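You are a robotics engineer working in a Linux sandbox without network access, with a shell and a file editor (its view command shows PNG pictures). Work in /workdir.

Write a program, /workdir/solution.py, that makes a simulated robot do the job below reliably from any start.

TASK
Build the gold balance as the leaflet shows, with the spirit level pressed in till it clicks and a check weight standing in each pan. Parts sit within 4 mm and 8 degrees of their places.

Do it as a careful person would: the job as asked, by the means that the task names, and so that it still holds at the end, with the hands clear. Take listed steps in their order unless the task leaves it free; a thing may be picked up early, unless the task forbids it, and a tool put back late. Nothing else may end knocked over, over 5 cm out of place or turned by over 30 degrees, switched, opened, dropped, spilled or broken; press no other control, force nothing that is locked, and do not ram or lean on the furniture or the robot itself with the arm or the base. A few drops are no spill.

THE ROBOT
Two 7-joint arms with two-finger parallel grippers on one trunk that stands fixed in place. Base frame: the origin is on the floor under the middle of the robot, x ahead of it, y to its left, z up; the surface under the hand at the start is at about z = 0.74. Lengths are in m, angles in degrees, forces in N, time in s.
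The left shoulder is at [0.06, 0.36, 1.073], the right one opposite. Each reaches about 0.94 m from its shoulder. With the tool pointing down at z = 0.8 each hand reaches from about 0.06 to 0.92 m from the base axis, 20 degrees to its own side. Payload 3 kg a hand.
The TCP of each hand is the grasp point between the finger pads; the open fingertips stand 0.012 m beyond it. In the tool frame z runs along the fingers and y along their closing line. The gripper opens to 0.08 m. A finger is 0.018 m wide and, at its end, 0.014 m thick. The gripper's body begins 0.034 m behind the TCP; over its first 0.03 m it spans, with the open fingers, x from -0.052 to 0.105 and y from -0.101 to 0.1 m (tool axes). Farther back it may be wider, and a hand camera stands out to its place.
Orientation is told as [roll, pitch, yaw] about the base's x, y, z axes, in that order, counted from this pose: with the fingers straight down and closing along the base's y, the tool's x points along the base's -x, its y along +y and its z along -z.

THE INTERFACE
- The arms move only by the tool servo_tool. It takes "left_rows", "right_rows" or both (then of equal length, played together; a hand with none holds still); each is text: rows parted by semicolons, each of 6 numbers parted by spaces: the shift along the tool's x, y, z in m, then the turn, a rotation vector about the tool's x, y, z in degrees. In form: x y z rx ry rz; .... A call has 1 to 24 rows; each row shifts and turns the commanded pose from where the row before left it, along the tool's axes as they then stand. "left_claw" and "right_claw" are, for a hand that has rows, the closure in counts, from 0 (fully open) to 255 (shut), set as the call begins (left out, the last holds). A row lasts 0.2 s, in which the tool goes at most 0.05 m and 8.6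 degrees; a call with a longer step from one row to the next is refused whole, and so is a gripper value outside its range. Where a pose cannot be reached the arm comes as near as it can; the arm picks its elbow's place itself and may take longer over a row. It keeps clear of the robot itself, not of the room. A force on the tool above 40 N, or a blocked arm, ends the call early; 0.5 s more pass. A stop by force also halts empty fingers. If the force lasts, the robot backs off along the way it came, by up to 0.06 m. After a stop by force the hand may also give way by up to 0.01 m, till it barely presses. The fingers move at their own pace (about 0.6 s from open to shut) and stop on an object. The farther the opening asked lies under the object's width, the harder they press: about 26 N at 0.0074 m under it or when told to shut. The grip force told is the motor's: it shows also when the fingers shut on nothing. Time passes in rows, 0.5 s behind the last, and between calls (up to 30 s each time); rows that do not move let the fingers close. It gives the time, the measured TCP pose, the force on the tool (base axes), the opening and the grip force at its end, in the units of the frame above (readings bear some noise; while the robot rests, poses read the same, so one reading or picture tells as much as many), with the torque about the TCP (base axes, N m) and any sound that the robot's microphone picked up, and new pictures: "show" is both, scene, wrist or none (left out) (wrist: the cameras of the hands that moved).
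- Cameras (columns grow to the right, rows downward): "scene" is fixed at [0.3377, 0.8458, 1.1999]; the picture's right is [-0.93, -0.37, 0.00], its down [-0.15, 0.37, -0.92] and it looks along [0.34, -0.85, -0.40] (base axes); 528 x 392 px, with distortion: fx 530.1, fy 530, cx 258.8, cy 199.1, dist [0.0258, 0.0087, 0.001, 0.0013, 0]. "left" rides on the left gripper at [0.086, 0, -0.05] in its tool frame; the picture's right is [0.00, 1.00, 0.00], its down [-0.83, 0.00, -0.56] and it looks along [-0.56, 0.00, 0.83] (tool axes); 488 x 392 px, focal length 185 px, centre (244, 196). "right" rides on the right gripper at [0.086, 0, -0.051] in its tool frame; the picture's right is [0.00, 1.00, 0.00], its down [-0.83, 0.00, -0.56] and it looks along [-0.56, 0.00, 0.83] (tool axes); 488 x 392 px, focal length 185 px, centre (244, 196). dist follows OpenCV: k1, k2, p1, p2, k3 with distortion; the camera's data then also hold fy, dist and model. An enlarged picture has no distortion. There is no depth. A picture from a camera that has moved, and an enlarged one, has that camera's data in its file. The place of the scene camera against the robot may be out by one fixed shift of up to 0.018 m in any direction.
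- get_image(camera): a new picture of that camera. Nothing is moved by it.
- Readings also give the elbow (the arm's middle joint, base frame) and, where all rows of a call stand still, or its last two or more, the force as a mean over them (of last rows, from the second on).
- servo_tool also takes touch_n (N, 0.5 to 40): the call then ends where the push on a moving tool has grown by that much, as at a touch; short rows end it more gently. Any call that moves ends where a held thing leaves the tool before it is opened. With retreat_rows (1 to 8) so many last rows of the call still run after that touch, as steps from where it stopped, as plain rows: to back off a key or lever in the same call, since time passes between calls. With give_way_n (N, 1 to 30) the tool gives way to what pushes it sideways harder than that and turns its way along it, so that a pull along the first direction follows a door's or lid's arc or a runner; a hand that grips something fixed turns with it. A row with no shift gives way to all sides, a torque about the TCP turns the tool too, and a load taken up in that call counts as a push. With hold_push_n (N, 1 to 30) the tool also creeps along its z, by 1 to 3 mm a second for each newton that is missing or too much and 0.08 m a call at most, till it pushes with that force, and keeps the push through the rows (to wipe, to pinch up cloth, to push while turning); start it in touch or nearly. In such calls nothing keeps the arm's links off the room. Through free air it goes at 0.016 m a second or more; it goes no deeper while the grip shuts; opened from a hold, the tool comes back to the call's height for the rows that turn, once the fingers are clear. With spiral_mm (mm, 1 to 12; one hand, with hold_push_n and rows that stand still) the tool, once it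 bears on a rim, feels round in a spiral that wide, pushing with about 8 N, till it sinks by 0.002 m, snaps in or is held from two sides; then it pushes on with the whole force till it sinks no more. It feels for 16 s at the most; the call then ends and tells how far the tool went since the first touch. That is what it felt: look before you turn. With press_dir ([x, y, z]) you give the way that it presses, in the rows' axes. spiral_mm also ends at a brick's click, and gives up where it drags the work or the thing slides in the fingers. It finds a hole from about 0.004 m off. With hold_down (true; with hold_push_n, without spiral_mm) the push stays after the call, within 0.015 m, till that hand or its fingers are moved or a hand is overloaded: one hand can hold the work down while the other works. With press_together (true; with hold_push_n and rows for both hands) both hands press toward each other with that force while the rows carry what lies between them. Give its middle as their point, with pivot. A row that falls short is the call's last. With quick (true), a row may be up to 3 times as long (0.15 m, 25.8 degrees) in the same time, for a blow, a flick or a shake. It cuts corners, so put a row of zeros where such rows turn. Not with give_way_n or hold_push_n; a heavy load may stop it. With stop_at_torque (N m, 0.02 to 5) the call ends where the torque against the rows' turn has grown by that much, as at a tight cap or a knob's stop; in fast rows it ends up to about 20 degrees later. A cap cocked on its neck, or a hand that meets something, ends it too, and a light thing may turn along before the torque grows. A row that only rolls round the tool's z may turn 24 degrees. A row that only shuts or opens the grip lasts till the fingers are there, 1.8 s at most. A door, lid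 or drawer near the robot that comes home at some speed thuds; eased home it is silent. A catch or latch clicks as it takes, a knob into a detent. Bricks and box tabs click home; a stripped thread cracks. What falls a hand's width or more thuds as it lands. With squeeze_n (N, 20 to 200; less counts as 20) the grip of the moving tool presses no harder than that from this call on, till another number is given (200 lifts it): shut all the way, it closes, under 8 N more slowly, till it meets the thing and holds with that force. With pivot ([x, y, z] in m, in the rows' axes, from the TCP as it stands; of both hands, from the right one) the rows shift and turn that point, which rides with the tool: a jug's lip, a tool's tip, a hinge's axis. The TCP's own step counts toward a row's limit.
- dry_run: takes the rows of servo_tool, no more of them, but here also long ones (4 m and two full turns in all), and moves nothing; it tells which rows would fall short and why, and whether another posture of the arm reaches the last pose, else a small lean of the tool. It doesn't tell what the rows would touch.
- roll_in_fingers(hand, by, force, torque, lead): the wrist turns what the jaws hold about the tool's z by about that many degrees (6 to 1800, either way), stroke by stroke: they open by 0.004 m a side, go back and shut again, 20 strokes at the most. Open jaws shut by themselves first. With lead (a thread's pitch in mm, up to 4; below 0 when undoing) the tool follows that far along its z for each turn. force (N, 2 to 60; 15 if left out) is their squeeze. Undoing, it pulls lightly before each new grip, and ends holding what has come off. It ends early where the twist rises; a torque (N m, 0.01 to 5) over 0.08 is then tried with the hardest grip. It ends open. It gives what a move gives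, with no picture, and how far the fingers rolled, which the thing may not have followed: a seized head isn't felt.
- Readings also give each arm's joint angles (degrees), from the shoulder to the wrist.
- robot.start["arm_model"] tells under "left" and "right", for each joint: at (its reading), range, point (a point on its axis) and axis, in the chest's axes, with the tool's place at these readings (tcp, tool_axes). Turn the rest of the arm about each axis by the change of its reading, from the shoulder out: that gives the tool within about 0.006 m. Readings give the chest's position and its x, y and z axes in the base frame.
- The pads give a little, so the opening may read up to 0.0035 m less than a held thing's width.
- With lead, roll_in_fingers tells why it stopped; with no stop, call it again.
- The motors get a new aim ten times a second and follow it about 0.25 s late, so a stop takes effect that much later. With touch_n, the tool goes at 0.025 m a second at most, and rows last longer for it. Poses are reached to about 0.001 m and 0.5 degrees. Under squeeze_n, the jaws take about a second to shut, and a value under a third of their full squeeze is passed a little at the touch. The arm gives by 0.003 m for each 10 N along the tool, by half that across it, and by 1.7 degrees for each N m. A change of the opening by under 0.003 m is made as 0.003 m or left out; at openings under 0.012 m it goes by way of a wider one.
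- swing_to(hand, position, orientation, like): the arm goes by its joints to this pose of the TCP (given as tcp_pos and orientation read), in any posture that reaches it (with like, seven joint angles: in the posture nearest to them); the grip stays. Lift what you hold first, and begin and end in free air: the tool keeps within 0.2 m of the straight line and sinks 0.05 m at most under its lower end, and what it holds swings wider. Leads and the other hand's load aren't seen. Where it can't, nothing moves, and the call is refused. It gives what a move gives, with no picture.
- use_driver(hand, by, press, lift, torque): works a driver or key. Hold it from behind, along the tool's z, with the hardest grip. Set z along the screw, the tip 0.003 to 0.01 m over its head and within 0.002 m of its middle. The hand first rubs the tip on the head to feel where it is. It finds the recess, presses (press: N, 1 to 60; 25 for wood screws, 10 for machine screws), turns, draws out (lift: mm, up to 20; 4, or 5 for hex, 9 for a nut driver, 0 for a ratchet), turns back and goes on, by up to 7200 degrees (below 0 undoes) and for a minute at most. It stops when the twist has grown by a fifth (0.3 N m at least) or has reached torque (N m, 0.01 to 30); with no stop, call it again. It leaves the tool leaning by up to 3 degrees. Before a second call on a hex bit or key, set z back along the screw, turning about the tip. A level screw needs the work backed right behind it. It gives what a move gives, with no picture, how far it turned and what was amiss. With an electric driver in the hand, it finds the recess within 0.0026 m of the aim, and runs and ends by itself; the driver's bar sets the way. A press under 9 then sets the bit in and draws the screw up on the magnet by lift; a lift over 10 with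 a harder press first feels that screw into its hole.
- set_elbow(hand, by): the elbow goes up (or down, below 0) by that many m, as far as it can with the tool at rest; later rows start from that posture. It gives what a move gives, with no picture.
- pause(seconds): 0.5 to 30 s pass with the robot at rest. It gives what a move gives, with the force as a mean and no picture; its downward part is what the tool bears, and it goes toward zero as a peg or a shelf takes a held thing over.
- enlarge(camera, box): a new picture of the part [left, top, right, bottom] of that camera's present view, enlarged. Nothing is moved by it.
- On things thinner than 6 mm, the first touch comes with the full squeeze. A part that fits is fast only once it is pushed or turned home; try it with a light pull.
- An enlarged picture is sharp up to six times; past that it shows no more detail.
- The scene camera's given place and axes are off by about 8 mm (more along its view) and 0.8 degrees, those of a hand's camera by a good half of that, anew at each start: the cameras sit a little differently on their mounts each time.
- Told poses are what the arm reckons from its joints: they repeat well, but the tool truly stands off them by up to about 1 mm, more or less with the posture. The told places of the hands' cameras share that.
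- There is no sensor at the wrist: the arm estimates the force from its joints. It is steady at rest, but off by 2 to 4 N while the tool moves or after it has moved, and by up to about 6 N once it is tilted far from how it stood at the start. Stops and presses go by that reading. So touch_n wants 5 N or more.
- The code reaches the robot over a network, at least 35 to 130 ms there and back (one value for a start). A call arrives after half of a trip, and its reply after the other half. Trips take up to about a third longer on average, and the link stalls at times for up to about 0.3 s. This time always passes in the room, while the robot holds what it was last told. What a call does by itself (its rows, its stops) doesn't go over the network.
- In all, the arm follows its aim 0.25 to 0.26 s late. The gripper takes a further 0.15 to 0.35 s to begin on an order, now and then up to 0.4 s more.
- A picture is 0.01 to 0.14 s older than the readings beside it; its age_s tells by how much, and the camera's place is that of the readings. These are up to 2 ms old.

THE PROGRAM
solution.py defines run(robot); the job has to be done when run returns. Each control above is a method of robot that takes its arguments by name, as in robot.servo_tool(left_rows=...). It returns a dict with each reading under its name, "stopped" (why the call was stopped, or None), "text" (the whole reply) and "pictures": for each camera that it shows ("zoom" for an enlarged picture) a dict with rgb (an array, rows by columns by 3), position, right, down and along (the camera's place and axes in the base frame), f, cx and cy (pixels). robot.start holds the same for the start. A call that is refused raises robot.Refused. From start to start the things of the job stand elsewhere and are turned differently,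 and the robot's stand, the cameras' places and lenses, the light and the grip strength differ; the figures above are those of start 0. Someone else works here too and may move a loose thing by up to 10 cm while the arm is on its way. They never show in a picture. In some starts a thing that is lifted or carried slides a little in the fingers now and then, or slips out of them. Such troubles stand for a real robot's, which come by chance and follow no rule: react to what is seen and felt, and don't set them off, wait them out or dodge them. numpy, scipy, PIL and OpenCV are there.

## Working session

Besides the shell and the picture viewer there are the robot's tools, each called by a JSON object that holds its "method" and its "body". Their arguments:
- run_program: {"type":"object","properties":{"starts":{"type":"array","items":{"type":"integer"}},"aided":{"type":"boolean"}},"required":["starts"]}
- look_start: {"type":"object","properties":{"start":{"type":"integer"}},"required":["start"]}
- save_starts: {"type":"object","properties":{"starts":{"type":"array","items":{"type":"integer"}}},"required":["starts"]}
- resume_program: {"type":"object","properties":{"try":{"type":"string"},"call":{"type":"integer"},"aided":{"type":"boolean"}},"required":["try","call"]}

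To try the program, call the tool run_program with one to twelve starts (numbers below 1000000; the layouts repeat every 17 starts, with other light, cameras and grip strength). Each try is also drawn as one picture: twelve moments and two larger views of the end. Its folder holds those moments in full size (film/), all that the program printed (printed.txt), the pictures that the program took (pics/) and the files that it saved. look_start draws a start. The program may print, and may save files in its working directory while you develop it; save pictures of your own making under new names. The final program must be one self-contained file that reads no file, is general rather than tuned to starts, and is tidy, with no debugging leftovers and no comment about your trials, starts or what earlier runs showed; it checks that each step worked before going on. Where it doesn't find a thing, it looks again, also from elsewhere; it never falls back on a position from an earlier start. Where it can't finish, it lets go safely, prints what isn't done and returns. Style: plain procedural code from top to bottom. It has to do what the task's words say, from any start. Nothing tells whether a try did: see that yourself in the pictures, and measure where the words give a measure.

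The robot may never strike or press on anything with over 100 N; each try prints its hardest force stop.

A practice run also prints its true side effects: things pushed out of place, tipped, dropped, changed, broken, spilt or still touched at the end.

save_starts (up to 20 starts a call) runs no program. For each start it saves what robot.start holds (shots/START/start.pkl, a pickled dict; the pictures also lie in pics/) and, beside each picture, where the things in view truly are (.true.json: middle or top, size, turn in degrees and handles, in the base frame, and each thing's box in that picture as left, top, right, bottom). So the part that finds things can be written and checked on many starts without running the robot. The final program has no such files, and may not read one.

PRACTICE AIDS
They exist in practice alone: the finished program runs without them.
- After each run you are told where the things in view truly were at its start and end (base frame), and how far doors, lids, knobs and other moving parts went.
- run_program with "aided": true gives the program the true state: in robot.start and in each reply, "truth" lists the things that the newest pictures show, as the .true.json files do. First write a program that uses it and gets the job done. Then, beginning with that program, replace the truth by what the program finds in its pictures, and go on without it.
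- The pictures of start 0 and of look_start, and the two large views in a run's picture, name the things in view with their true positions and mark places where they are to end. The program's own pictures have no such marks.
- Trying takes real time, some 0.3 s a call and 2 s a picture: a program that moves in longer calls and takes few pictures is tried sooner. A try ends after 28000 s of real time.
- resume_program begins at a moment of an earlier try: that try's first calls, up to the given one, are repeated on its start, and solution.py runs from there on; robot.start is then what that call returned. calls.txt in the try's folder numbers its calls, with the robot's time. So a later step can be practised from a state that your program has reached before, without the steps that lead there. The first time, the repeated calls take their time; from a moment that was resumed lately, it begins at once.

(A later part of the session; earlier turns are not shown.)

```bash
cd /workdir && cat src/70_work.py
```

```text
# ---------------------------------------------------------------- finding the job

def calibrate(robot, hand, wide_views):
    """Finds how the hand's camera sits, from views of the marble. Gives where that hand sees the base, or None."""
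    base = FIXTURES['base']
    point = apply(base, np.array([-10, 45 * SIDE[hand], 0]) * MM)
    over_parts = np.full(MAP_SIZE, table_height() + 0.1, np.float32)
    views = [view for view in wide_views if view['hand'] == hand and in_picture(view, project(view, point))]
    for extra in (0, 12):
        for twist, lean, roll in [(-70, 12, 0), (-75, 0, 0), (0, 0, -16), (0, 22, 0), (0, 0, 16), (85, 0, 0), (0, 0, 0)]:
            tool, cost = viewpoint(hand, point, twist + extra, over_parts, lean, roll)
            if np.isfinite(cost) and travel(robot, hand, tool, settle=4):
                views.insert(0, view_of(robot, hand, point, 75 * MM))
        height, misfit = solve_mount(views, base)
        guess = raised(base, height - base[2, 3])
        seen, quality = fit('base', guess, views, slack=(8, 8, 0.05, 0.01, 0.01, 2), reaches=(8, 4, 2, 1, 0.6))
        dev_note('calib', hand, height, misfit, quality, MOUNT_FIX[hand], seen, len(views))  #dev
        if misfit < 0.4 * MM and quality > 0.25:
            return seen
    return None


def follow_board(views):
    """If the views show that the board has been moved, notes it for all that is on it. Gives the move."""
    old, board = FIXTURES['board'], find_board(views)
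    if board is None or norm((board - old)[:2, 3]) + 0.3 * abs(board - old)[0, 1] < 12 * MM:
        return np.eye(4)
    guess = raised(board, old[2, 3] - board[2, 3])
    shift = fit('base', guess, views, slack=(8, 8, 0.05, 0.01, 0.01, 2), reaches=(8, 4, 2, 1))[0] @ inv(FIXTURES['base'])
    FIXTURES.update(base=shift @ FIXTURES['base'], board=shift @ old)
    for part in LOOSE + list(SEATED.values()):
        if (abs(apply(inv(old), part['pose'][:3, 3]) - SHAPES['board']['middle']) < SHAPES['board']['size'] / 2)[:2].all():
            part['pose'] = shift @ part['pose']
    dev_note('BOARD MOVED', shift)  #dev
    return shift


def find_job(robot):
    """Finds the board and the base, and calibrates both cameras there. Gives wide views of the table, or None."""
    for hand in HANDS:
        AIM[hand] = tool_pose(hand)
        LENS[hand] = make_view(hand, robot.start['pictures'][hand])
        LENS[hand]['mount'] = inv(AIM[hand]) @ LENS[hand]['told']
    for _ in range(3):
        views = survey(robot)
        board = find_board(views)
        if board is not None:
            break
    else:
        return None
    FIXTURES.update(base=board, board=board)
    left, right = (calibrate(robot, hand, views) for hand in HANDS)
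    if left is None or right is None:
        return None
    FIXTURES['base'] = left @ nudge(six_of(inv(left) @ right) / 2)
    for hand, seen in zip(HANDS, (left, right)):
        ARM_FIX[hand] = FIXTURES['base'][:3, 3] - seen[:3, 3]
        AIM[hand] = shifted(AIM[hand], ARM_FIX[hand])
    FIXTURES['board'] = fit('board', FIXTURES['base'], views, slack=(1, 1, 0.01, 0.01, 0.01, 0.3))[0]
    return views


def middle_of(part):
    return apply(part['pose'], SHAPES[part['kind']]['middle'])


def forget(part):
    LOOSE[:] = [other for other in LOOSE if other is not part]


def locate(robot, part):
    """Looks at a loose part closely and notes what and where it is, or forgets it if it isn't there."""
    kind, where, merit = part['kind'], part['pose'], 0
    guesses = [(kind, where)] + [(kind, seat) for seat, _ in open_seats(kind) if norm((seat - where)[:2, 3]) < 15 * MM]
    views = look_at(robot, kind, where, (-60, 0, 60), part.get('hand'))
    if views and 'hand' in part:
        kind, where, merit = best_fit(guesses, views, close_maps(views, middle_of(part)), things(part))
    if views and merit < 0.52:
        kind, where, merit = identify(next(group for group in LOOK_ALIKES if kind in group), guesses, views, things(part))
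    dev_located(guesses[0], kind, where, merit, views)  #dev
    part.update(kind=kind, pose=tidied(kind, where))
    there = merit > LEAST_MERIT[MATERIAL[kind]] and ground_map()[cells_of(middle_of(part))] < middle_of(part)[2] + 0.1
    twins = [other for other in LOOSE if other is not part and norm(middle_of(other) - middle_of(part)) < 6 * MM]
    for gone in twins if there else [part]:
        forget(gone)
    return there


def missing_kinds():
    wanted = collections.Counter(SEATS[name][0] for name in SEATS if name not in SEATED)
    return sorted((wanted - collections.Counter(part['kind'] for part in LOOSE)).elements())


def spot_missing(views, ruled_out, on_balance):
    """The missing parts that wide views seem to show: on the table, or also on what is built."""
    maps = [search_maps(view) for view in views]
    FIXTURES['leaflet'] = find_leaflet(maps)[0]
    for kind, where in things():
        if kind not in ('base', 'board'):
            explain_away(maps, kind, where)
    heights = ground_map([(part['kind'], part['pose']) for part in SEATED.values() if on_balance])
    area = np.repeat(FIXTURES['base'][:2, 3], 2) + WORK_AREA
    found = find_parts(missing_kinds(), maps, heights, area, ruled_out)
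    dev_found(found)  #dev
    return [dict(kind=kind, pose=where) for kind, where, _ in found]


def take_stock(robot, attempts, views=None):
    """Searches the table, from other places each time, till all loose parts are known; in these views first."""
    ruled_out = []
    for attempt in range(attempts):
        if not missing_kinds():
            break
        if attempt == 3:
            doubted = [kind for group in LOOK_ALIKES for kind in group if set(group) & set(missing_kinds())]
            LOOSE[:] = [part for part in LOOSE if part['kind'] not in doubted]
            ruled_out = ruled_out[1:]
        if attempt or views is None:
            views = survey(robot)
            follow_board(views)
        parts = spot_missing(views, ruled_out, on_balance=attempt == 2)
        LOOSE.extend(parts)
        for part in sorted(parts, key=lambda part: middle_of(part)[1]):
            place = middle_of(part)
            if not locate(robot, part):
                ruled_out.append(place)
    UNSEEN[:] = missing_kinds()


# ---------------------------------------------------------------- handling a part

def holds(hand, width):
    lost = 'left the tool' in (READINGS['stopped'] or '')
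    return not lost and max(width - 5 * MM, 0.8 * MM) < READINGS[hand + '_grip_width'] < width + 2 * MM


def let_go(robot, hand, width, rise):
    move(robot, {hand: []}, settle=2, opening=opening_for(width))
    move(robot, {hand: [raised(AIM[hand], rise)]})


def pick_up(robot, plan):
    """Takes the part in the planned grip. Gives its pose in the tool's frame, or None if it wasn't got."""
    hand, part, width, tool = plan['hand'], plan['part'], plan['width'], plan['pick']
    kind, planned = part['kind'], part['pose']
    rise = sunk_by(tool[None], finger_skin(width), widened(height_map([(kind, planned)]), 10))[0] + 20 * MM
    if not travel(robot, hand, raised(tool, rise), opening=opening_for(width)):
        MISSED.append(tool)
        return None
    view = view_of(robot, hand, middle_of(part), max(40 * MM, 0.5 * max(SHAPES[kind]['size']) + 15 * MM))
    where, quality = fit(kind, planned, [view], things(part), (0.7, 0.7, 0.2, 0.5, 0.5, 0.5), reaches=(1.5, 1, 0.6))
    dev_note('pregrasp@%d' % view['n'], kind, quality, (where - planned)[:3, 3] / MM)  #dev
    if quality < (0.3 if part.get('checked') else 0.45):
        part['checked'] = True
        return None
    part['pose'], tool = where, where @ inv(planned) @ tool
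    move(robot, {hand: [tool]}, settle=2, touch_n=8)
    if tool_pose(hand)[2, 3] < tool[2, 3] + 2.5 * MM:
        move(robot, {hand: []}, settle=2, opening=0)
        miss = six_of(inv(tool_pose(hand)) @ tool)
        dev_note('grasped', READINGS[hand + '_grip_width'] / MM, width / MM, miss[:3] / MM)  #dev
        if holds(hand, width):
            return nudge(miss * [1, 0, 1, 0, 1, 0]) @ inv(plan['grip'])
    MISSED.append(tool)
    let_go(robot, hand, width, rise)
    return None


def seen_in_hand(kind, view, tool, hold):
    """The held part's pose in the tool's frame, as the view shows it: as gripped, sagged, or slid any way."""
    pads = tool @ pose((0, 0, 5 * MM)) @ turn('y', np.degrees(np.arctan2(-tool[2, 0], -tool[2, 2])))
    middle, reaches, fits = SHAPES[kind]['middle'], (6, 4, 2.5, 1.5, 1, 0.6), []
    for slack, first, doubt in [((0.7, 0.3, 0.5, 0.5, 1.5, 0.5), 3, 0), ((0.7, 0.3, 4, 0.5, 10, 0.5), 0, 0.07),
                                ((4, 0.3, 6, 0.5, 12, 0.5), 0, 0.13)]:
        where, quality = fit(kind, tool @ hold, [view], (), slack, reaches[first:], pads)
        rise = (apply(where, middle) - apply(tool @ hold, middle))[2]
        fits.append((quality - doubt - 0.1 * (rise > 2 * MM), where))
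    dev_hand(kind, tool, hold, fits)  #dev
    return inv(tool) @ max(fits, key=lambda entry: entry[0])[1]


def seen_shift(part, parent, view, held):
    """How far the view shows the thing that the part goes on from where it was thought to be; None if not at all."""
    kind, where = ('base', FIXTURES['base']) if parent == 'base' else (SEATED[parent]['kind'], SEATED[parent]['pose'])
    cover = [(other, place) for other, place in things(part) if place is not where] + [(part['kind'], held)]
    slack = (1, 1, 0.05, 0.05, 0.05, 0.2) if kind != 'beam' else (0.7, 0.7, 0.1, 2, 0.1, 0.5)
    seen, quality = fit(kind, where, [view], cover, slack, reaches=(2, 1.2, 0.7))
    dev_note('parent', kind, quality, (seen - where)[:3, 3] / MM)  #dev
    return seen @ inv(where) if quality > 0.28 else None


def lower_into(robot, hand, tool, depth, short):
    """Lowers the held part till it sits, feeling for the hole if it bears on the rim. Gives whether it got down."""
    limit = tool[2, 3] + short + min(4 * MM, 0.6 * depth or 4 * MM)
    if move(robot, {hand: [raised(tool, depth + 3 * MM)]}, settle=2, touch_n=8) and READINGS[hand + '_grip_width'] < MM:
        return False
    lag = np.clip((AIM[hand] - tool_pose(hand))[:3, 3], -1 * MM, 1 * MM) * [1, 1, 0]
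    way = [shifted(raised(tool, height), lag) for height in (depth + 1.5 * MM, short or -4 * MM)]
    move(robot, {hand: way}, settle=1, touch_n=6)
    dev_note('lowered', (tool_pose(hand) - tool)[:3, 3] / MM, READINGS[hand + '_ft_force'])  #dev
    if depth and tool_pose(hand)[2, 3] > limit and READINGS[hand + '_grip_width'] > MM:
        move(robot, {hand: []}, settle=2, hold_push_n=9, spiral_mm=4, press_dir=(-AIM[hand][2, :3]).tolist())
        dev_note('SPIRAL', (tool_pose(hand) - tool)[:3, 3] / MM, READINGS[hand + '_ft_force'])  #dev
    return tool_pose(hand)[2, 3] < limit


def way_back(plan):
    """A plan that takes the held part back to where it was."""
    kind, where = plan['part']['kind'], plan['part']['pose']
    homes = holder_places(kind) + open_seats(kind)
    depth = next((depth for place, depth in homes if norm((place - where)[:3, 3]) < 8 * MM), 0)
    return plan | dict(goal=where, depth=depth, short=0, tilt=np.eye(4), onto=None)


def put_down(robot, plan, hold):
    """Carries the held part to the plan's goal, or back if it won't go there. Gives whether it stayed in the hand."""
    hand, part, width, back = plan['hand'], plan['part'], plan['width'], way_back(plan)
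    kind = part['kind']
    for attempt in range(5):
        arrived = travel(robot, hand, raised(plan['goal'] @ inv(hold), plan['depth'] + 14 * MM), part, hold)
        if not holds(hand, width):
            break
        if arrived or plan is back:
            tool, goal = tool_pose(hand), plan['goal']
            middle = apply(tool @ hold, SHAPES[kind]['middle'])
            view = view_of(robot, hand, middle - 15 * MM * UP, max(45 * MM, max(SHAPES[kind]['size']) / 2 + 25 * MM))
            hold = seen_in_hand(kind, view, tool, hold)
            shift = seen_shift(part, plan['onto'], view, tool @ hold) if plan['onto'] else np.eye(4)
            if shift is None and not attempt:
                shift = follow_board(survey(robot, opening=None))
                plan, back = (way | dict(goal=shift @ way['goal']) for way in (plan, back))
                continue
            seen = goal if shift is None else pose(apply(shift, goal[:3, 3]), goal[:3, :3])
            if lower_into(robot, hand, seen @ inv(hold), plan['depth'], plan['short']) or not holds(hand, width):
                break
        if plan is not back and attempt >= (2 if arrived else 1):
            dev_note('TAKING BACK')  #dev
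            MISSED.append(plan['goal'] @ inv(hold))
            plan = back
    where, kept = tool_pose(hand) @ hold, holds(hand, width)
    if kept:
        where = raised(where @ inv(plan['tilt']), -plan['short'])
    else:
        dev_note('DROPPED', READINGS[hand + '_grip_width'] / MM, where)  #dev
        where = set_down(kind, where[None], height_map(things(part)))[0]
    part.update(pose=where, hand=hand, checked=False)
    let_go(robot, hand, width, 20 * MM)
    return kept


def carry_out(robot, plan):
    """Moves a part as planned, then looks where it is; and at the balance, if the part fell near that."""
    dev_plan(plan['part'], plan)  #dev
    part, hold = plan['part'], pick_up(robot, plan)
    fell = hold is not None and not put_down(robot, plan, hold)
    x, y, _ = apply(inv(FIXTURES['base']), middle_of(part))
    locate(robot, part)
    if fell and abs(x) < 0.07 and abs(y) < 0.16:
        inspect(robot)


def press_home(robot, part):
    """Presses the level down with the shut fingertips till it clicks. Gives whether it did."""
    top = apply(part['pose'], SHAPES['level']['size'] * UP)
    hand, heights = max(HANDS, key=lambda hand: SIDE[hand] * top[1]), widened(height_map(things(part)), 12)
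    twists = np.arange(-90, 91, 15)
    tools = stances(hand, np.tile(top + 12.3 * MM * UP, (len(twists), 1)), np.zeros((len(twists), 3)), twists)
    tool = tools[np.argmin(strain(hand, tools) + 20 * ramp(sunk_by(tools, SHAPES['hand']['skin'], heights), -0.015, 0.01))]
    travel(robot, hand, raised(tool, 10 * MM), settle=4, opening=0)
    for force in (20, 27):
        move(robot, {hand: [raised(tool, -25 * MM)]}, touch_n=force)
        clicked = 'snap' in READINGS['text'] or 'click' in READINGS['text']
        move(robot, {hand: [raised(tool, 4 * MM)]})
        if clicked:
            break
    move(robot, {hand: [raised(tool, 30 * MM)]})
    return clicked


# ---------------------------------------------------------------- the steps

def sits(part, name):
    """Whether a part is in its place."""
    seat, mouth = seat_pose(name), SEATS[name][3] * MM * UP
    turned = min(np.degrees(norm(rotation_vector(inv(seat) @ part['pose'] @ spin))) for spin in spins_of(part['kind']))
    if SHAPES[part['kind']]['round']:
        turned = degrees_between(part['pose'][:3, 2], UP)
    gap = apply(part['pose'], mouth) - apply(seat, mouth)
    if norm(gap) < 0.03: dev_note('off seat', name, gap / MM, turned)  #dev
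    return norm(gap[:2]) < 3 * MM and abs(gap[2]) < 2.8 * MM and turned < 6.5


def settled(part, name):
    """Notes a part as seated, with its axes the way of its seat's."""
    part['pose'] = max(part['pose'] @ spins_of(part['kind']), key=lambda where: where[:3, 1] @ seat_pose(name)[:3, 1])
    forget(part)
    SEATED[name] = part


def inspect(robot):
    """Looks whether the parts that lie loosely on the balance still sit; those that don't are loose again."""
    covered = [SEATS[name][1] for name in SEATED if SEATS[name][0] == 'pan']
    for name in [name for name in SEATS if name in SEATED and SEATS[name][1] != 'base' and name not in covered]:
        part = SEATED[name]
        views = look_at(robot, part['kind'], part['pose'], (-40, 40), part.get('hand'))
        where, quality = fit(part['kind'], part['pose'], views, things(part), (1.5, 1.5, 1, 3, 3, 3))
        dev_note('inspected', name, quality, (where - part['pose'])[:3, 3] / MM)  #dev
        if quality < 0.3 or not sits(part | dict(pose=where), name):
            LOOSE.append(SEATED.pop(name))
            if locate(robot, part) and sits(part, name):
                settled(part, name)


def loose_parts(robot, name):
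    """The loose parts that would do for a step, nearest to its seat first. Parts that have gone are searched for."""
    kind = SEATS[name][0]
    if not any(part['kind'] == kind for part in LOOSE):
        take_stock(robot, 5)
    elif missing_kinds() != UNSEEN:
        take_stock(robot, 3)
    parts = [part for part in LOOSE if part['kind'] == kind]
    return sorted(parts, key=lambda part: norm(middle_of(part) - seat_pose(name)[:3, 3]))


def work_on(robot, name, counts):
    """Does the next thing toward a step, counting how it goes. Gives whether it is worth going on."""
    parts = loose_parts(robot, name)
    if not parts:
        return False
    if not sits(parts[0], name):
        regrip = counts['direct'] == 3
        plan = plan_for_step(robot, parts, name, direct=not regrip)
        counts['direct'] = 0 if regrip else counts['direct'] + bool(plan and plan['onto'])
        if plan:
            carry_out(robot, plan)
        else:
            dev_plan(parts[0], None)  #dev
            counts['stuck'] += 1
            locate(robot, parts[0])
    elif SEATS[name][0] == 'level' and not counts['clicks']:
        counts['clicks'] += press_home(robot, parts[0])
        locate(robot, parts[0])
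    else:
        settled(parts[0], name)
        dev_note('STEP', name, READINGS['t'])  #dev
        return True
    counts['moves'] += 1
    return counts['moves'] < 16 and counts['stuck'] < 3


def gather_early(robot):
    """Fetches those parts to the front that the growing balance would hem in."""
    for part in list(LOOSE):
        for _ in range(3):
            if not any(other is part for other in LOOSE) or not gets_hemmed_in(part):
                break
            if plan := plan_for_step(robot, [part], seat_of(part['kind']), False, [(FIXTURES['base'][:3, 3], 0.13)]):
                carry_out(robot, plan)


def steps_left():
    return [name for name in SEATS if name not in SEATED]


def build(robot):
    """Does the steps in their order, looks the balance over, and does again what has come undone."""
    counts = collections.defaultdict(collections.Counter)
    for _ in range(3):
        while steps_left():
            if not work_on(robot, steps_left()[0], counts[steps_left()[0]]):
                return
        inspect(robot)
        if not steps_left():
            return


def run(robot):
    READINGS.update(robot.start)
    views = find_job(robot)
    if views:
        take_stock(robot, 4, views)
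        gather_early(robot)
        build(robot)
    for hand in HANDS:
        park(robot, hand)
    print('Not set in: ' + ', '.join(steps_left()) + '.' if steps_left() else 'The balance is built.')
```

```bash
cd /workdir && cat src/00_head.py src/10_geometry.py src/20_shapes.py src/25_kit.py
```

```text
"""Builds the gold balance: finds the parts with the hand cameras and sets them in, step by step."""
import collections
import functools
import itertools

import cv2
import numpy as np
from numpy.linalg import inv, norm
from scipy import ndimage
from scipy.optimize import least_squares, linear_sum_assignment
from scipy.spatial.transform import Rotation

MM = 0.001
UP = np.array([0.0, 0.0, 1.0])
HANDS = ('left', 'right')
SIDE = dict(left=1, right=-1)
SHOULDER = {hand: np.array([0.06, 0.36 * SIDE[hand], 1.073]) for hand in HANDS}
UPPER_ARM, FOREARM, WRIST_OFFSET, FLANGE_LENGTH = 0.3265, 0.3925, 0.088, 0.207
FOREARM_KINK = np.radians(12.1)
TABLE_ABOUT = 0.74
WORK_AREA = (-0.28, 0.25, -0.54, 0.53)  # where parts are searched for, from the marble's middle: x from, to, y from, to
MAP_CORNER, MAP_SIZE = np.array([0.1, -0.8]), (1200, 1600)  # height maps, in cells of 1 mm
BLURS = (2.5, 1.2)  # pixels, for a coarse and a fine search

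READINGS = {}  # the robot's newest readings
AIM = {}  # the pose that each hand was last sent to
LENS = {}  # each hand camera's told mount on the tool, focal length and centre
MOUNT_FIX = {hand: np.eye(4) for hand in HANDS}  # each camera's true pose against the told one
ARM_FIX = {hand: np.zeros(3) for hand in HANDS}  # the shift that makes both arms agree on where the base is
FIXTURES = {}  # the poses of the base, the board and the leaflet
LOOSE = []  # the parts that are not yet set in, each a dict with its kind and pose
SEATED = {}  # the parts that are, by the name of their seat
MISSED = []  # tool poses at which taking or leaving a part failed
SURVEY_NUMBERS = itertools.count()
UNSEEN = []  # the kinds that were still missing when the table was last searched


# ---------------------------------------------------------------- poses and pictures

def pose(position=(0, 0, 0), rotation=None):
    matrix = np.eye(4)
    matrix[:3, 3] = position
    if rotation is not None:
        matrix[:3, :3] = rotation
    return matrix


def turn(axis, degrees):
    """A pose that only turns, about 'x', 'y', 'z' or a direction."""
    axis = np.eye(3)['xyz'.index(axis)] if isinstance(axis, str) else unit(axis)
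    return pose(rotation=cv2.Rodrigues(axis * np.radians(degrees))[0])


def nudge(six):
    """A pose from a shift and a rotation vector."""
    return pose(six[:3], cv2.Rodrigues(np.array(six[3:6], float))[0])


def shifted(matrix, by):
    return pose(by) @ matrix


def raised(matrices, heights):
    lifted = matrices.copy()
    lifted[..., 2, 3] += heights
    return lifted


def apply(matrix, points):
    return points @ matrix[:3, :3].T + matrix[:3, 3]


def apply_each(matrices, points):
    return points @ matrices[:, :3, :3].transpose(0, 2, 1) + matrices[:, None, :3, 3]


def unit(vectors):
    vectors = np.asarray(vectors, float)
    return vectors / (norm(vectors, axis=-1, keepdims=True) + 1e-12)


def ramp(values, none, full):
    return np.clip((values - none) / (full - none), 0, 1)


def degrees_between(a, b):
    return np.degrees(np.arccos(np.clip(unit(a) @ unit(b), -1, 1)))


def rotation_vector(matrix):
    return Rotation.from_matrix(matrix[:3, :3]).as_rotvec()


def six_of(matrix):
    """A pose as a shift and a rotation vector."""
    return np.r_[matrix[:3, 3], rotation_vector(matrix)]


def turned_onto(matrix, column, direction):
    """The pose turned the shortest way, about its own origin, till that axis has the direction."""
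    axis = np.cross(matrix[:3, column], direction)
    if norm(axis) < 1e-9:
        axis = matrix[:3, (column + 1) % 3]
    spin = turn(axis, degrees_between(matrix[:3, column], direction))
    return pose(matrix[:3, 3], spin[:3, :3] @ matrix[:3, :3])


def camera_of(view):
    return shifted(view['told'] @ MOUNT_FIX[view['hand']], ARM_FIX[view['hand']])


def project(view, points, camera=None):
    """Pixels of points; those behind the camera land far outside the picture."""
    camera = camera_of(view) if camera is None else camera
    local = (points - camera[:3, 3]) @ camera[:3, :3]
    return local[..., :2] / np.maximum(local[..., 2:], 1e-4) * view['f'] + view['centre']


def on_level(view, pixels, height, camera=None):
    """Where the rays through pixels meet a level plane."""
    camera = camera_of(view) if camera is None else camera
    rays = np.c_[(pixels - view['centre']) / view['f'], np.ones(len(pixels))] @ camera[:3, :3].T
    return camera[:3, 3] + rays * ((height - camera[2, 3]) / rays[:, 2:])


def in_picture(view, pixels, margin=2):
    height, width = view['rgb'].shape[:2]
    u, v = pixels[..., 0], pixels[..., 1]
    return (u >= margin) & (u <= width - 1 - margin) & (v >= margin) & (v <= height - 1 - margin)


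def sample(image, pixels):
    """The image's values at a 2-D array of pixels."""
    return cv2.remap(image, pixels.astype(np.float32), None, cv2.INTER_LINEAR, borderMode=cv2.BORDER_REPLICATE)


def make_view(hand, picture):
    axes = np.c_[picture['right'], picture['down'], picture['along']]
    return dict(hand=hand, rgb=picture['rgb'], f=picture['f'],
                centre=np.array([picture['cx'], picture['cy']]) - 0.5,
                told=pose(picture['position'], Rotation.from_matrix(axes).as_matrix()))


def shrunk(view, times):
    rgb = cv2.resize(view['rgb'], None, fx=1 / times, fy=1 / times, interpolation=cv2.INTER_AREA)
    return dict(view, rgb=rgb, f=view['f'] / times, centre=(view['centre'] + 0.5) / times - 0.5)


# ---------------------------------------------------------------- shapes, as convex solids and edges

def box(x0, x1, y0, y1, z0, z1):
    return dict(low=np.array([x0, y0, z0]) * MM, high=np.array([x1, y1, z1]) * MM, frame=np.eye(4))


def tipped(solid, frame):
    return dict(solid, frame=frame)


def lathe(*profile, at=(0, 0)):
    """A round solid from its (radius, height) corners, foot first."""
    return dict(profile=np.array(profile) * MM, at=np.array([*at, 0]) * MM)


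def ring(radius, height, at=(0, 0), sunk=0):
    """A circle that shows on a top face, or that far down in a mouth."""
    angles = np.linspace(0, 2 * np.pi, 25)
    x, y = at[0] + radius * np.cos(angles), at[1] + radius * np.sin(angles)
    return dict(line=np.c_[x, y, 0 * x + height - sunk] * MM, sunk=sunk * MM)


def oblong(x0, x1, y0, y1, height, sunk=0):
    line = [[x, y, height - sunk] for x, y in [(x0, y0), (x1, y0), (x1, y1), (x0, y1), (x0, y0)]]
    return dict(line=np.array(line) * MM, sunk=sunk * MM)


def spread(start, end, spacing):
    count = max(1, int(round(norm(end - start) / spacing)))
    return start + np.outer((np.arange(count) + 0.5) / count, end - start)


def box_parts(solid, spacing):
    """A box's planes, corners, and edge points with their tangents and the normals of both faces."""
    low, high, frame = solid['low'], solid['high'], solid['frame']
    axes = frame[:3, :3].T
    planes = np.r_[np.c_[axes, high + axes @ frame[:3, 3]], np.c_[-axes, -low - axes @ frame[:3, 3]]]
    edges = []
    for along, side_a, side_b in itertools.product(range(3), (-1, 1), (-1, 1)):
        a, b = (along + 1) % 3, (along + 2) % 3
        start = low.copy()
        start[a], start[b] = (high if side_a > 0 else low)[a], (high if side_b > 0 else low)[b]
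        for point in spread(start, start + np.eye(3)[along] * (high - low), spacing):
            edges.append([apply(frame, point), axes[along], side_a * axes[a], side_b * axes[b]])
    return np.tile(planes, (3, 1)), apply(frame, np.array(list(itertools.product(*zip(low, high))))), edges


def lathe_parts(solid, spacing):
    """A round solid's cones (planes and corners), the points of its rims, and points along its wall."""
    profile, at = solid['profile'], solid['at']
    angles = np.arange(16) * np.pi / 8
    outward = np.c_[np.cos(angles), np.sin(angles), 0 * angles]
    cones, rims, walls = [], [], []
    for (r0, z0), (r1, z1) in zip(profile, profile[1:]):
        if z1 > z0:
            slope = (r1 - r0) / (z1 - z0)
            sides = np.c_[outward - slope * UP, outward @ at + 0.98 * r0 - slope * z0] / np.hypot(1, slope)
            corners = np.r_[outward * r0 + z0 * UP, outward * r1 + z1 * UP] + at
            cones.append((np.r_[sides, [[0, 0, 1, z1], [0, 0, -1, -z0]]], corners))
            walls += [[*at[:2], z, r, slope] for r, z in spread(np.array([r0, z0]), np.array([r1, z1]), spacing)]
    steps = unit(np.diff(np.r_[[[0, profile[0, 1]]], profile, [[0, profile[-1, 1]]]], axis=0))
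    for (r, z), before, after in zip(profile, steps, steps[1:]):
        if before[0] * after[1] - before[1] * after[0] > 0.05:
            out_r, out_z = unit([before[1] + after[1], -before[0] - after[0]])
            for angle in np.linspace(0, 2 * np.pi, max(8, int(2 * np.pi * r / spacing)), endpoint=False):
                radial = np.array([np.cos(angle), np.sin(angle), 0])
                rims.append([at + r * radial + z * UP, np.cross(UP, radial), out_r * radial + out_z * UP])
    return cones, rims, walls


def grid(low, high, spacing):
    """Points that fill a box, with its corners."""
    counts = np.ceil((np.array(high) - low) / spacing - 1e-6).astype(int) + 1
    return np.array(list(itertools.product(*map(np.linspace, low, high, counts))))


def skin_of(solid, spacing):
    """Points all over a solid's surface."""
    if 'profile' not in solid:
        points = grid(solid['low'], solid['high'], spacing)
        return apply(solid['frame'], points[((points == solid['low']) | (points == solid['high'])).any(1)])
    profile, points = np.r_[[[0, solid['profile'][0, 1]]], solid['profile']], []
    for start, end in zip(profile, profile[1:]):
        for r, z in np.linspace(end, start, int(norm(end - start) / spacing) + 1, endpoint=False):
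            angles = np.linspace(0, 2 * np.pi, max(8, int(2 * np.pi * r / spacing)), endpoint=False)
            points.append(np.c_[r * np.cos(angles), r * np.sin(angles), 0 * angles + z] + solid['at'])
    return np.vstack(points)


def gap_to(planes, points):
    """About how far points are outside the nearest solid; below zero inside."""
    return (np.tensordot(points, planes[..., :3], (-1, -1)) - planes[..., 3]).max(-1).min(-1)


def ray_spans(planes, origins, directions):
    """For each ray and solid, where the ray enters and leaves; it misses where it would leave first."""
    room = planes[..., 3] - np.tensordot(origins, planes[..., :3], (-1, -1))
    rate = np.tensordot(directions, planes[..., :3], (-1, -1)) + 1e-12
    cuts = room / rate
    return np.where(rate < 0, cuts, -np.inf).max(-1), np.where(rate > 0, cuts, np.inf).min(-1)


def make_shape(solids, marks=(), spacing=1.5, skin=8):
    spacing *= MM
    pieces, edges, creases, walls = [], [], [], []
    for solid in solids:
        if 'profile' in solid:
            cones, rims, wall = lathe_parts(solid, spacing)
            pieces, edges, walls = pieces + cones, edges + rims, walls + wall
        else:
            planes, corners, crease = box_parts(solid, spacing)
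            pieces, creases = pieces + [(planes, corners)], creases + crease
    planes = np.array([piece[0] for piece in pieces])
    for point, tangent, a, b in creases:
        if gap_to(planes, point + 0.1 * MM * np.array([a - b, b - a])).min() > 0:
            edges.append([point, tangent, unit(a + b)])
    edges = [[point, tangent, point + 0.2 * MM * out] for point, tangent, out in edges]
    plain = len(edges)
    for mark in marks:
        for start, end in zip(mark['line'], mark['line'][1:]):
            lift = (mark['sunk'] + 0.2 * MM) * UP
            edges += [[point, unit(end - start), point + lift] for point in spread(start, end, spacing)]
    corners = [piece[1] for piece in pieces]
    low, high = np.vstack(corners).min(0), np.vstack(corners).max(0)
    cloud = np.random.default_rng(0).uniform(low, high, (4000, 3))
    return dict(planes=planes, corners=corners, edges=np.array(edges), plain=plain,
                walls=np.array(walls).reshape(-1, 5), inside=cloud[gap_to(planes, cloud) < -0.5 * MM][:12],
                skin=np.vstack([skin_of(solid, skin * MM) for solid in solids]),
                middle=(low + high) / 2, size=high - low, round=all('profile' in solid for solid in solids),
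                fine_skin=np.vstack([skin_of(solid, 2 * spacing) for solid in solids]).astype(np.float32))


def outline(shape, eye):
    """The shape's edges as seen from a point: points, tangents, and whether each bounds it or is a mark."""
    edges = [shape['edges']]
    axis, radius, slope = shape['walls'][:, :3], shape['walls'][:, 3], shape['walls'][:, 4]
    to_eye = eye - axis
    cosine = (radius + slope * to_eye[:, 2]) / (np.hypot(to_eye[:, 0], to_eye[:, 1]) + 1e-9)
    for side in (-1, 1):
        angle = np.arctan2(to_eye[:, 1], to_eye[:, 0]) + side * np.arccos(np.clip(cosine, -1, 1))
        radial = np.c_[np.cos(angle), np.sin(angle), 0 * angle]
        points = axis + radius[:, None] * radial
        wall = np.stack([points, unit(slope[:, None] * radial + UP), points + 0.2 * MM * radial], 1)
        edges.append(wall[abs(cosine) < 0.97])
    points, tangents, probes = np.concatenate(edges).transpose(1, 0, 2)
    sight = unit(eye - probes)
    enters, leaves = ray_spans(shape['planes'], probes, sight)
    hits = enters < leaves
    marked = (np.arange(len(points)) >= shape['plain']) & (np.arange(len(points)) < len(shape['edges']))
    shown = ~(hits & (leaves > 0)).any(1) & (abs((tangents * sight).sum(1)) < 0.96)
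    shown &= ~marked | (sight[:, 2] > np.where(probes[:, 2] - points[:, 2] > 0.3 * MM, 0.7, 0.25))
    return points[shown], tangents[shown], (marked | ~hits.any(1))[shown]


def hidden_by(things, points, eye):
    """Which points lie behind any of the things, a list of (kind, pose)."""
    hidden = np.zeros(len(points), bool)
    centre = points.mean(0)
    reach = norm(points - centre, axis=1).max()
    for kind, where in things:
        shape = SHAPES[kind]
        middle = apply(where, shape['middle'])
        share = np.clip((middle - eye) @ (centre - eye) / norm(centre - eye) ** 2, 0, 1)
        if norm(eye + share * (centre - eye) - middle) < norm(shape['size']) / 2 + reach:
            local = apply(inv(where), points)
            enters, leaves = ray_spans(shape['planes'], local, unit(apply(inv(where), eye) - local))
            hidden |= ((enters < leaves - 0.1 * MM) & (leaves > 1.5 * MM)).any(1)
    return hidden


# ---------------------------------------------------------------- the kit, in mm
# A part's frame lies in the middle of its foot. The frames of the base and of the job board lie in the middle of the
# marble's top, with x to the back.

BOARD_TOP = -24
TABLE_TOP = -33

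SHAPES = dict(
    base=make_shape([box(-49.9, 49.9, -130, 130, BOARD_TOP, -0.6)],
                    [ring(9.35, 0, (0, 92), 1.5), ring(9.35, 0, (0, -92), 1.5), ring(8.3, 0, (-33, 0), 1.5),
                     oblong(-12.3, 12.3, -9.35, 9.35, 0, 1.5), oblong(-42, -28, 25, 95, 0.1)], spacing=2.5),
    label=make_shape([box(-42, -28, 25, 95, -4, 0.1)]),
    board=make_shape([box(-200, 90, -370, 370, TABLE_TOP, BOARD_TOP),
                      box(-58, -51, -78, 78, BOARD_TOP, -18), box(51, 58, -78, 78, BOARD_TOP, -18),
                      box(-30, 30, 131, 138, BOARD_TOP, -18), box(-30, 30, -138, -131, BOARD_TOP, -18),
                      box(-131, -99, 56, 64, BOARD_TOP, -16), box(-131, -99, -64, -56, BOARD_TOP, -16),
                      box(0, 30, 240, 340, BOARD_TOP, -11), box(-6, 36, 172, 208, BOARD_TOP, -11),
                      box(12, 38, -260, -170, BOARD_TOP, 13),
                      box(-85, -65, 174, 206, BOARD_TOP, -8), box(-87, -63, 248, 272, BOARD_TOP, -13)],
                     [ring(4.1, 13, (25, -191), 0.8), ring(4.1, 13, (25, -239), 0.8)], spacing=4),
    leaflet=make_shape([box(0, 300, -210, 210, -2, 0)],
                       [oblong(19, 73, -196, -57, 0), ring(15, 0, (46, -78)), ring(15, 0, (46, -175)),
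                        oblong(8, 96, -51, 101, 0)], spacing=6),
    level=make_shape([lathe((7, 0), (8, 1), (8, 13.6), (7, 14.6))], [ring(3, 14.6)], 1),
    collar=make_shape([lathe((7, 0), (7.5, 0.5), (7.5, 9.5), (7, 10))], [ring(2.8, 10, sunk=1)], 1),
    post=make_shape([lathe((8, 0), (9, 1), (9, 40), (8.9, 40), (9, 41), (9, 66.4), (8.4, 67))], [ring(4, 67, sunk=4)]),
    carrier=make_shape([lathe((1.3, 0), (3.5, 6), (3.5, 34), (8.5, 34), (9, 34.5), (9, 43.2), (8.2, 44), (4.5, 44),
                              (4.5, 49), (3.5, 50))], spacing=1),
    weight=make_shape([lathe((8.4, 0), (9, 0.6), (9, 22), (5.5, 24.5), (5.5, 26), (8, 28), (8, 29.5), (6.5, 31))],
                      spacing=1),
    pan=make_shape([lathe((10, 0), (10, 7), (24, 9), (29, 14), (29, 23))], [ring(27.8, 23)], 2),
    pointer=make_shape([lathe((1.5, 0), (2.3, 1), (2.3, 8), (6, 8), (6, 16.5), (4.5, 18), (1.9, 18), (0.6, 50))],
                       spacing=1),
    plate=make_shape([box(-1.4, 1.4, -7, 7, 0, 44), box(-1.4, 1.4, -23, 23, 44, 72)]),
    pillar=make_shape([box(-12, 12, -9, 9, 0, 66), box(-12, -6.3, -9, 9, 66, 76), box(6.3, 12, -9, 9, 66, 76),
                       box(-12, -6.3, -9, -2.75, 76, 84.2), box(-12, -6.3, 2.75, 9, 76, 84.2),
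                       box(6.3, 12, -9, -2.75, 76, 84.2), box(6.3, 12, 2.75, 9, 76, 84.2),
                       box(12, 23.8, -10.3, 10.3, 56, 76)], [oblong(15.9, 19.9, -7.3, 7.3, 76, 2)]),
    beam=make_shape([box(-5.5, 5.5, -82, 82, 0, 14), box(-9.7, 9.7, 82, 102, 0, 14), box(-9.7, 9.7, -102, -82, 0, 14),
                     box(-12.6, -5.5, -2.3, 2.3, 7.6, 12), box(5.5, 12.6, -2.3, 2.3, 7.6, 12),
                     lathe((2.5, 14), (2.5, 21), (1.5, 22), at=(0, 46)),
                     lathe((2.5, 14), (2.5, 21), (1.5, 22), at=(0, -46))],
                    [ring(5.6, 14, (0, 92)), ring(5.6, 14, (0, -92)), ring(3.7, 14)], 2),
    hand=make_shape([box(-20, 20, -103, 103, -105, -34), box(-53, -20, -18, 18, -82, -44), box(20, 95, -13, 13, -80, -60),
                     tipped(box(-13, 13, -13, 13, -26, 0), pose((86 * MM, 0, -50 * MM)) @ turn('y', -34)),
                     lathe((55, -260), (55, -105))], spacing=20, skin=12),
    finger=make_shape([box(-9, 9, 0, 14, -8, 12), box(-10.5, 10.5, 10, 26, -34, -24),
                       tipped(box(-10, 10, 0, 7, -27, 0), pose((0, 7 * MM, -6 * MM)) @ turn('x', 33))], skin=4.7),
)
MATERIAL = dict(leaflet='grey', level='brass', collar='brass', post='brass', carrier='steel', weight='steel',
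                pan='brass', pointer='red', plate='brass', pillar='brass', beam='black')
LEAST_MERIT = dict(brass=0.42, red=0.42, steel=0.36, black=0.36)  # mirrors and dark things have faint outlines
LOOK_ALIKES = [('pan',), ('beam',), ('pointer',), ('pillar', 'post'), ('plate',), ('level', 'collar'),
               ('weight', 'carrier')]

# Spots that tell a part's ends and its look-alikes apart: their colour, their places, and the way they face.
SIGNS = dict(level=[('lime', [(5, 0, 14.6), (-5, 0, 14.6), (0, 5, 14.6), (0, -5, 14.6)], UP)],
             collar=[('dark', [(0, 0, 9)], UP), ('dark', [(0, 0, 1)], -UP)],
             post=[('dark', [(0, 0, 63)], UP)],
             plate=[('grey', [(-1.4, 15, 52), (-1.4, -15, 52), (-1.4, 15, 66), (-1.4, -15, 66)], (-1, 0, 0)),
                    ('brass', [(1.4, 15, 52), (1.4, -15, 52), (1.4, 15, 66), (1.4, -15, 66)], (1, 0, 0))])

# The ways in which a part can rest on a level surface.
DOWN = turn('y', 180)
UPRIGHT, LYING = np.eye(4), turn('y', 90)
RESTS = dict(leaflet=[turn('y', -62)], level=[UPRIGHT, LYING], collar=[UPRIGHT, LYING], post=[UPRIGHT, LYING],
             weight=[UPRIGHT, LYING], carrier=[UPRIGHT, turn('y', 80), turn('y', 65), turn('y', 100)],
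             pan=[UPRIGHT, turn('y', 25), DOWN], pointer=[turn('y', 70), turn('y', 97)], plate=[LYING], beam=[UPRIGHT],
             pillar=[UPRIGHT, turn('x', 90), turn('x', -90), turn('y', -90)])

# Where a part stands in the board's wooden holders, and how deep.
HOLDERS = dict(pillar=([(15, 190, -21)], 10), post=([(14.7, 263, -21), (14.7, 317, -21)], 10),
               carrier=([(25, -191, -21), (25, -239, -21)], 34),
               plate=([(-75, 190, -22)], 14), pointer=([(-75, 260, -21)], 8))

# The ways to hold a part, best first: the axis along which the fingers close, the part's width there, and two
# corners of the area between the fingers.
GRIPS = dict(level=[('y', 16, (0, 0, 1), (0, 0, 13.6)), ('z', 14.6, (-5, -5, 7.3), (5, 5, 7.3))],
             collar=[('y', 15, (0, 0, 0.5), (0, 0, 9.5)), ('z', 10, (-5, -5, 5), (5, 5, 5))],
             post=[('y', 18, (0, 0, 25), (0, 0, 66)), ('y', 18, (0, 0, 2), (0, 0, 30))],
             carrier=[('y', 18, (0, 0, 34.5), (0, 0, 43.2)), ('y', 7, (0, 0, 10), (0, 0, 30)),
                      ('z', 10, (-6.4, -3, 39), (-5, 3, 39))],
             weight=[('y', 18, (0, 0, 1), (0, 0, 22)), ('z', 31, (-4, -4, 15.5), (4, 4, 15.5))],
             pan=[('y', 58, (0, 0, 14), (0, 0, 23))],
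             pointer=[('y', 12, (0, 0, 8), (0, 0, 16.5)), ('y', 3.4, (0, 0, 19), (0, 0, 30))],
             plate=[('x', 2.8, (0, -8, 48), (0, 8, 72)), ('y', 46, (0, 0, 44), (0, 0, 72))],
             pillar=[('y', 18, (-8, 0, 35), (8, 0, 74)), ('x', 24, (0, -8, 25), (0, 8, 50)),
                     ('x', 35.8, (5.9, -8, 57), (5.9, 8, 75))],
             beam=[('x', 11, (0, 18, 0), (0, 72, 14)), ('x', 11, (0, -72, 0), (0, -18, 14))])

# From how many degrees of tilt a part safely rights itself when it is let go.
SELF_RIGHTING = dict(level=30, collar=36, weight=16)

# The leaflet's steps in their order: the part, what it sits on, its place there, and how deep it goes in.
SEATS = {
    'spirit level': ('level', 'base', (-33, 0, -4.5), 4.5),
    'pillar': ('pillar', 'base', (0, 0, -14), 14),
    'left post': ('post', 'base', (0, 92, -14), 14),
    'right post': ('post', 'base', (0, -92, -14), 14),
    'index plate': ('plate', 'pillar', (17.9, 0, 61.5), 14.5),
    'beam': ('beam', 'pillar', (0, 0, 68.4), 18),
    'left collar': ('collar', 'beam', (0, 46, 14), 8),
    'right collar': ('collar', 'beam', (0, -46, 14), 8),
    'pointer': ('pointer', 'beam', (0, 0, 6), 8),
    'left carrier': ('carrier', 'beam', (0, 92, -20), 34),
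    'right carrier': ('carrier', 'beam', (0, -92, -20), 34),
    'left pan': ('pan', 'left carrier', (0, 0, 44), 6),
    'right pan': ('pan', 'right carrier', (0, 0, 44), 6),
    'left weight': ('weight', 'left pan', (0, 0, 10.3), 13),
    'right weight': ('weight', 'right pan', (0, 0, 10.3), 13),
}
```

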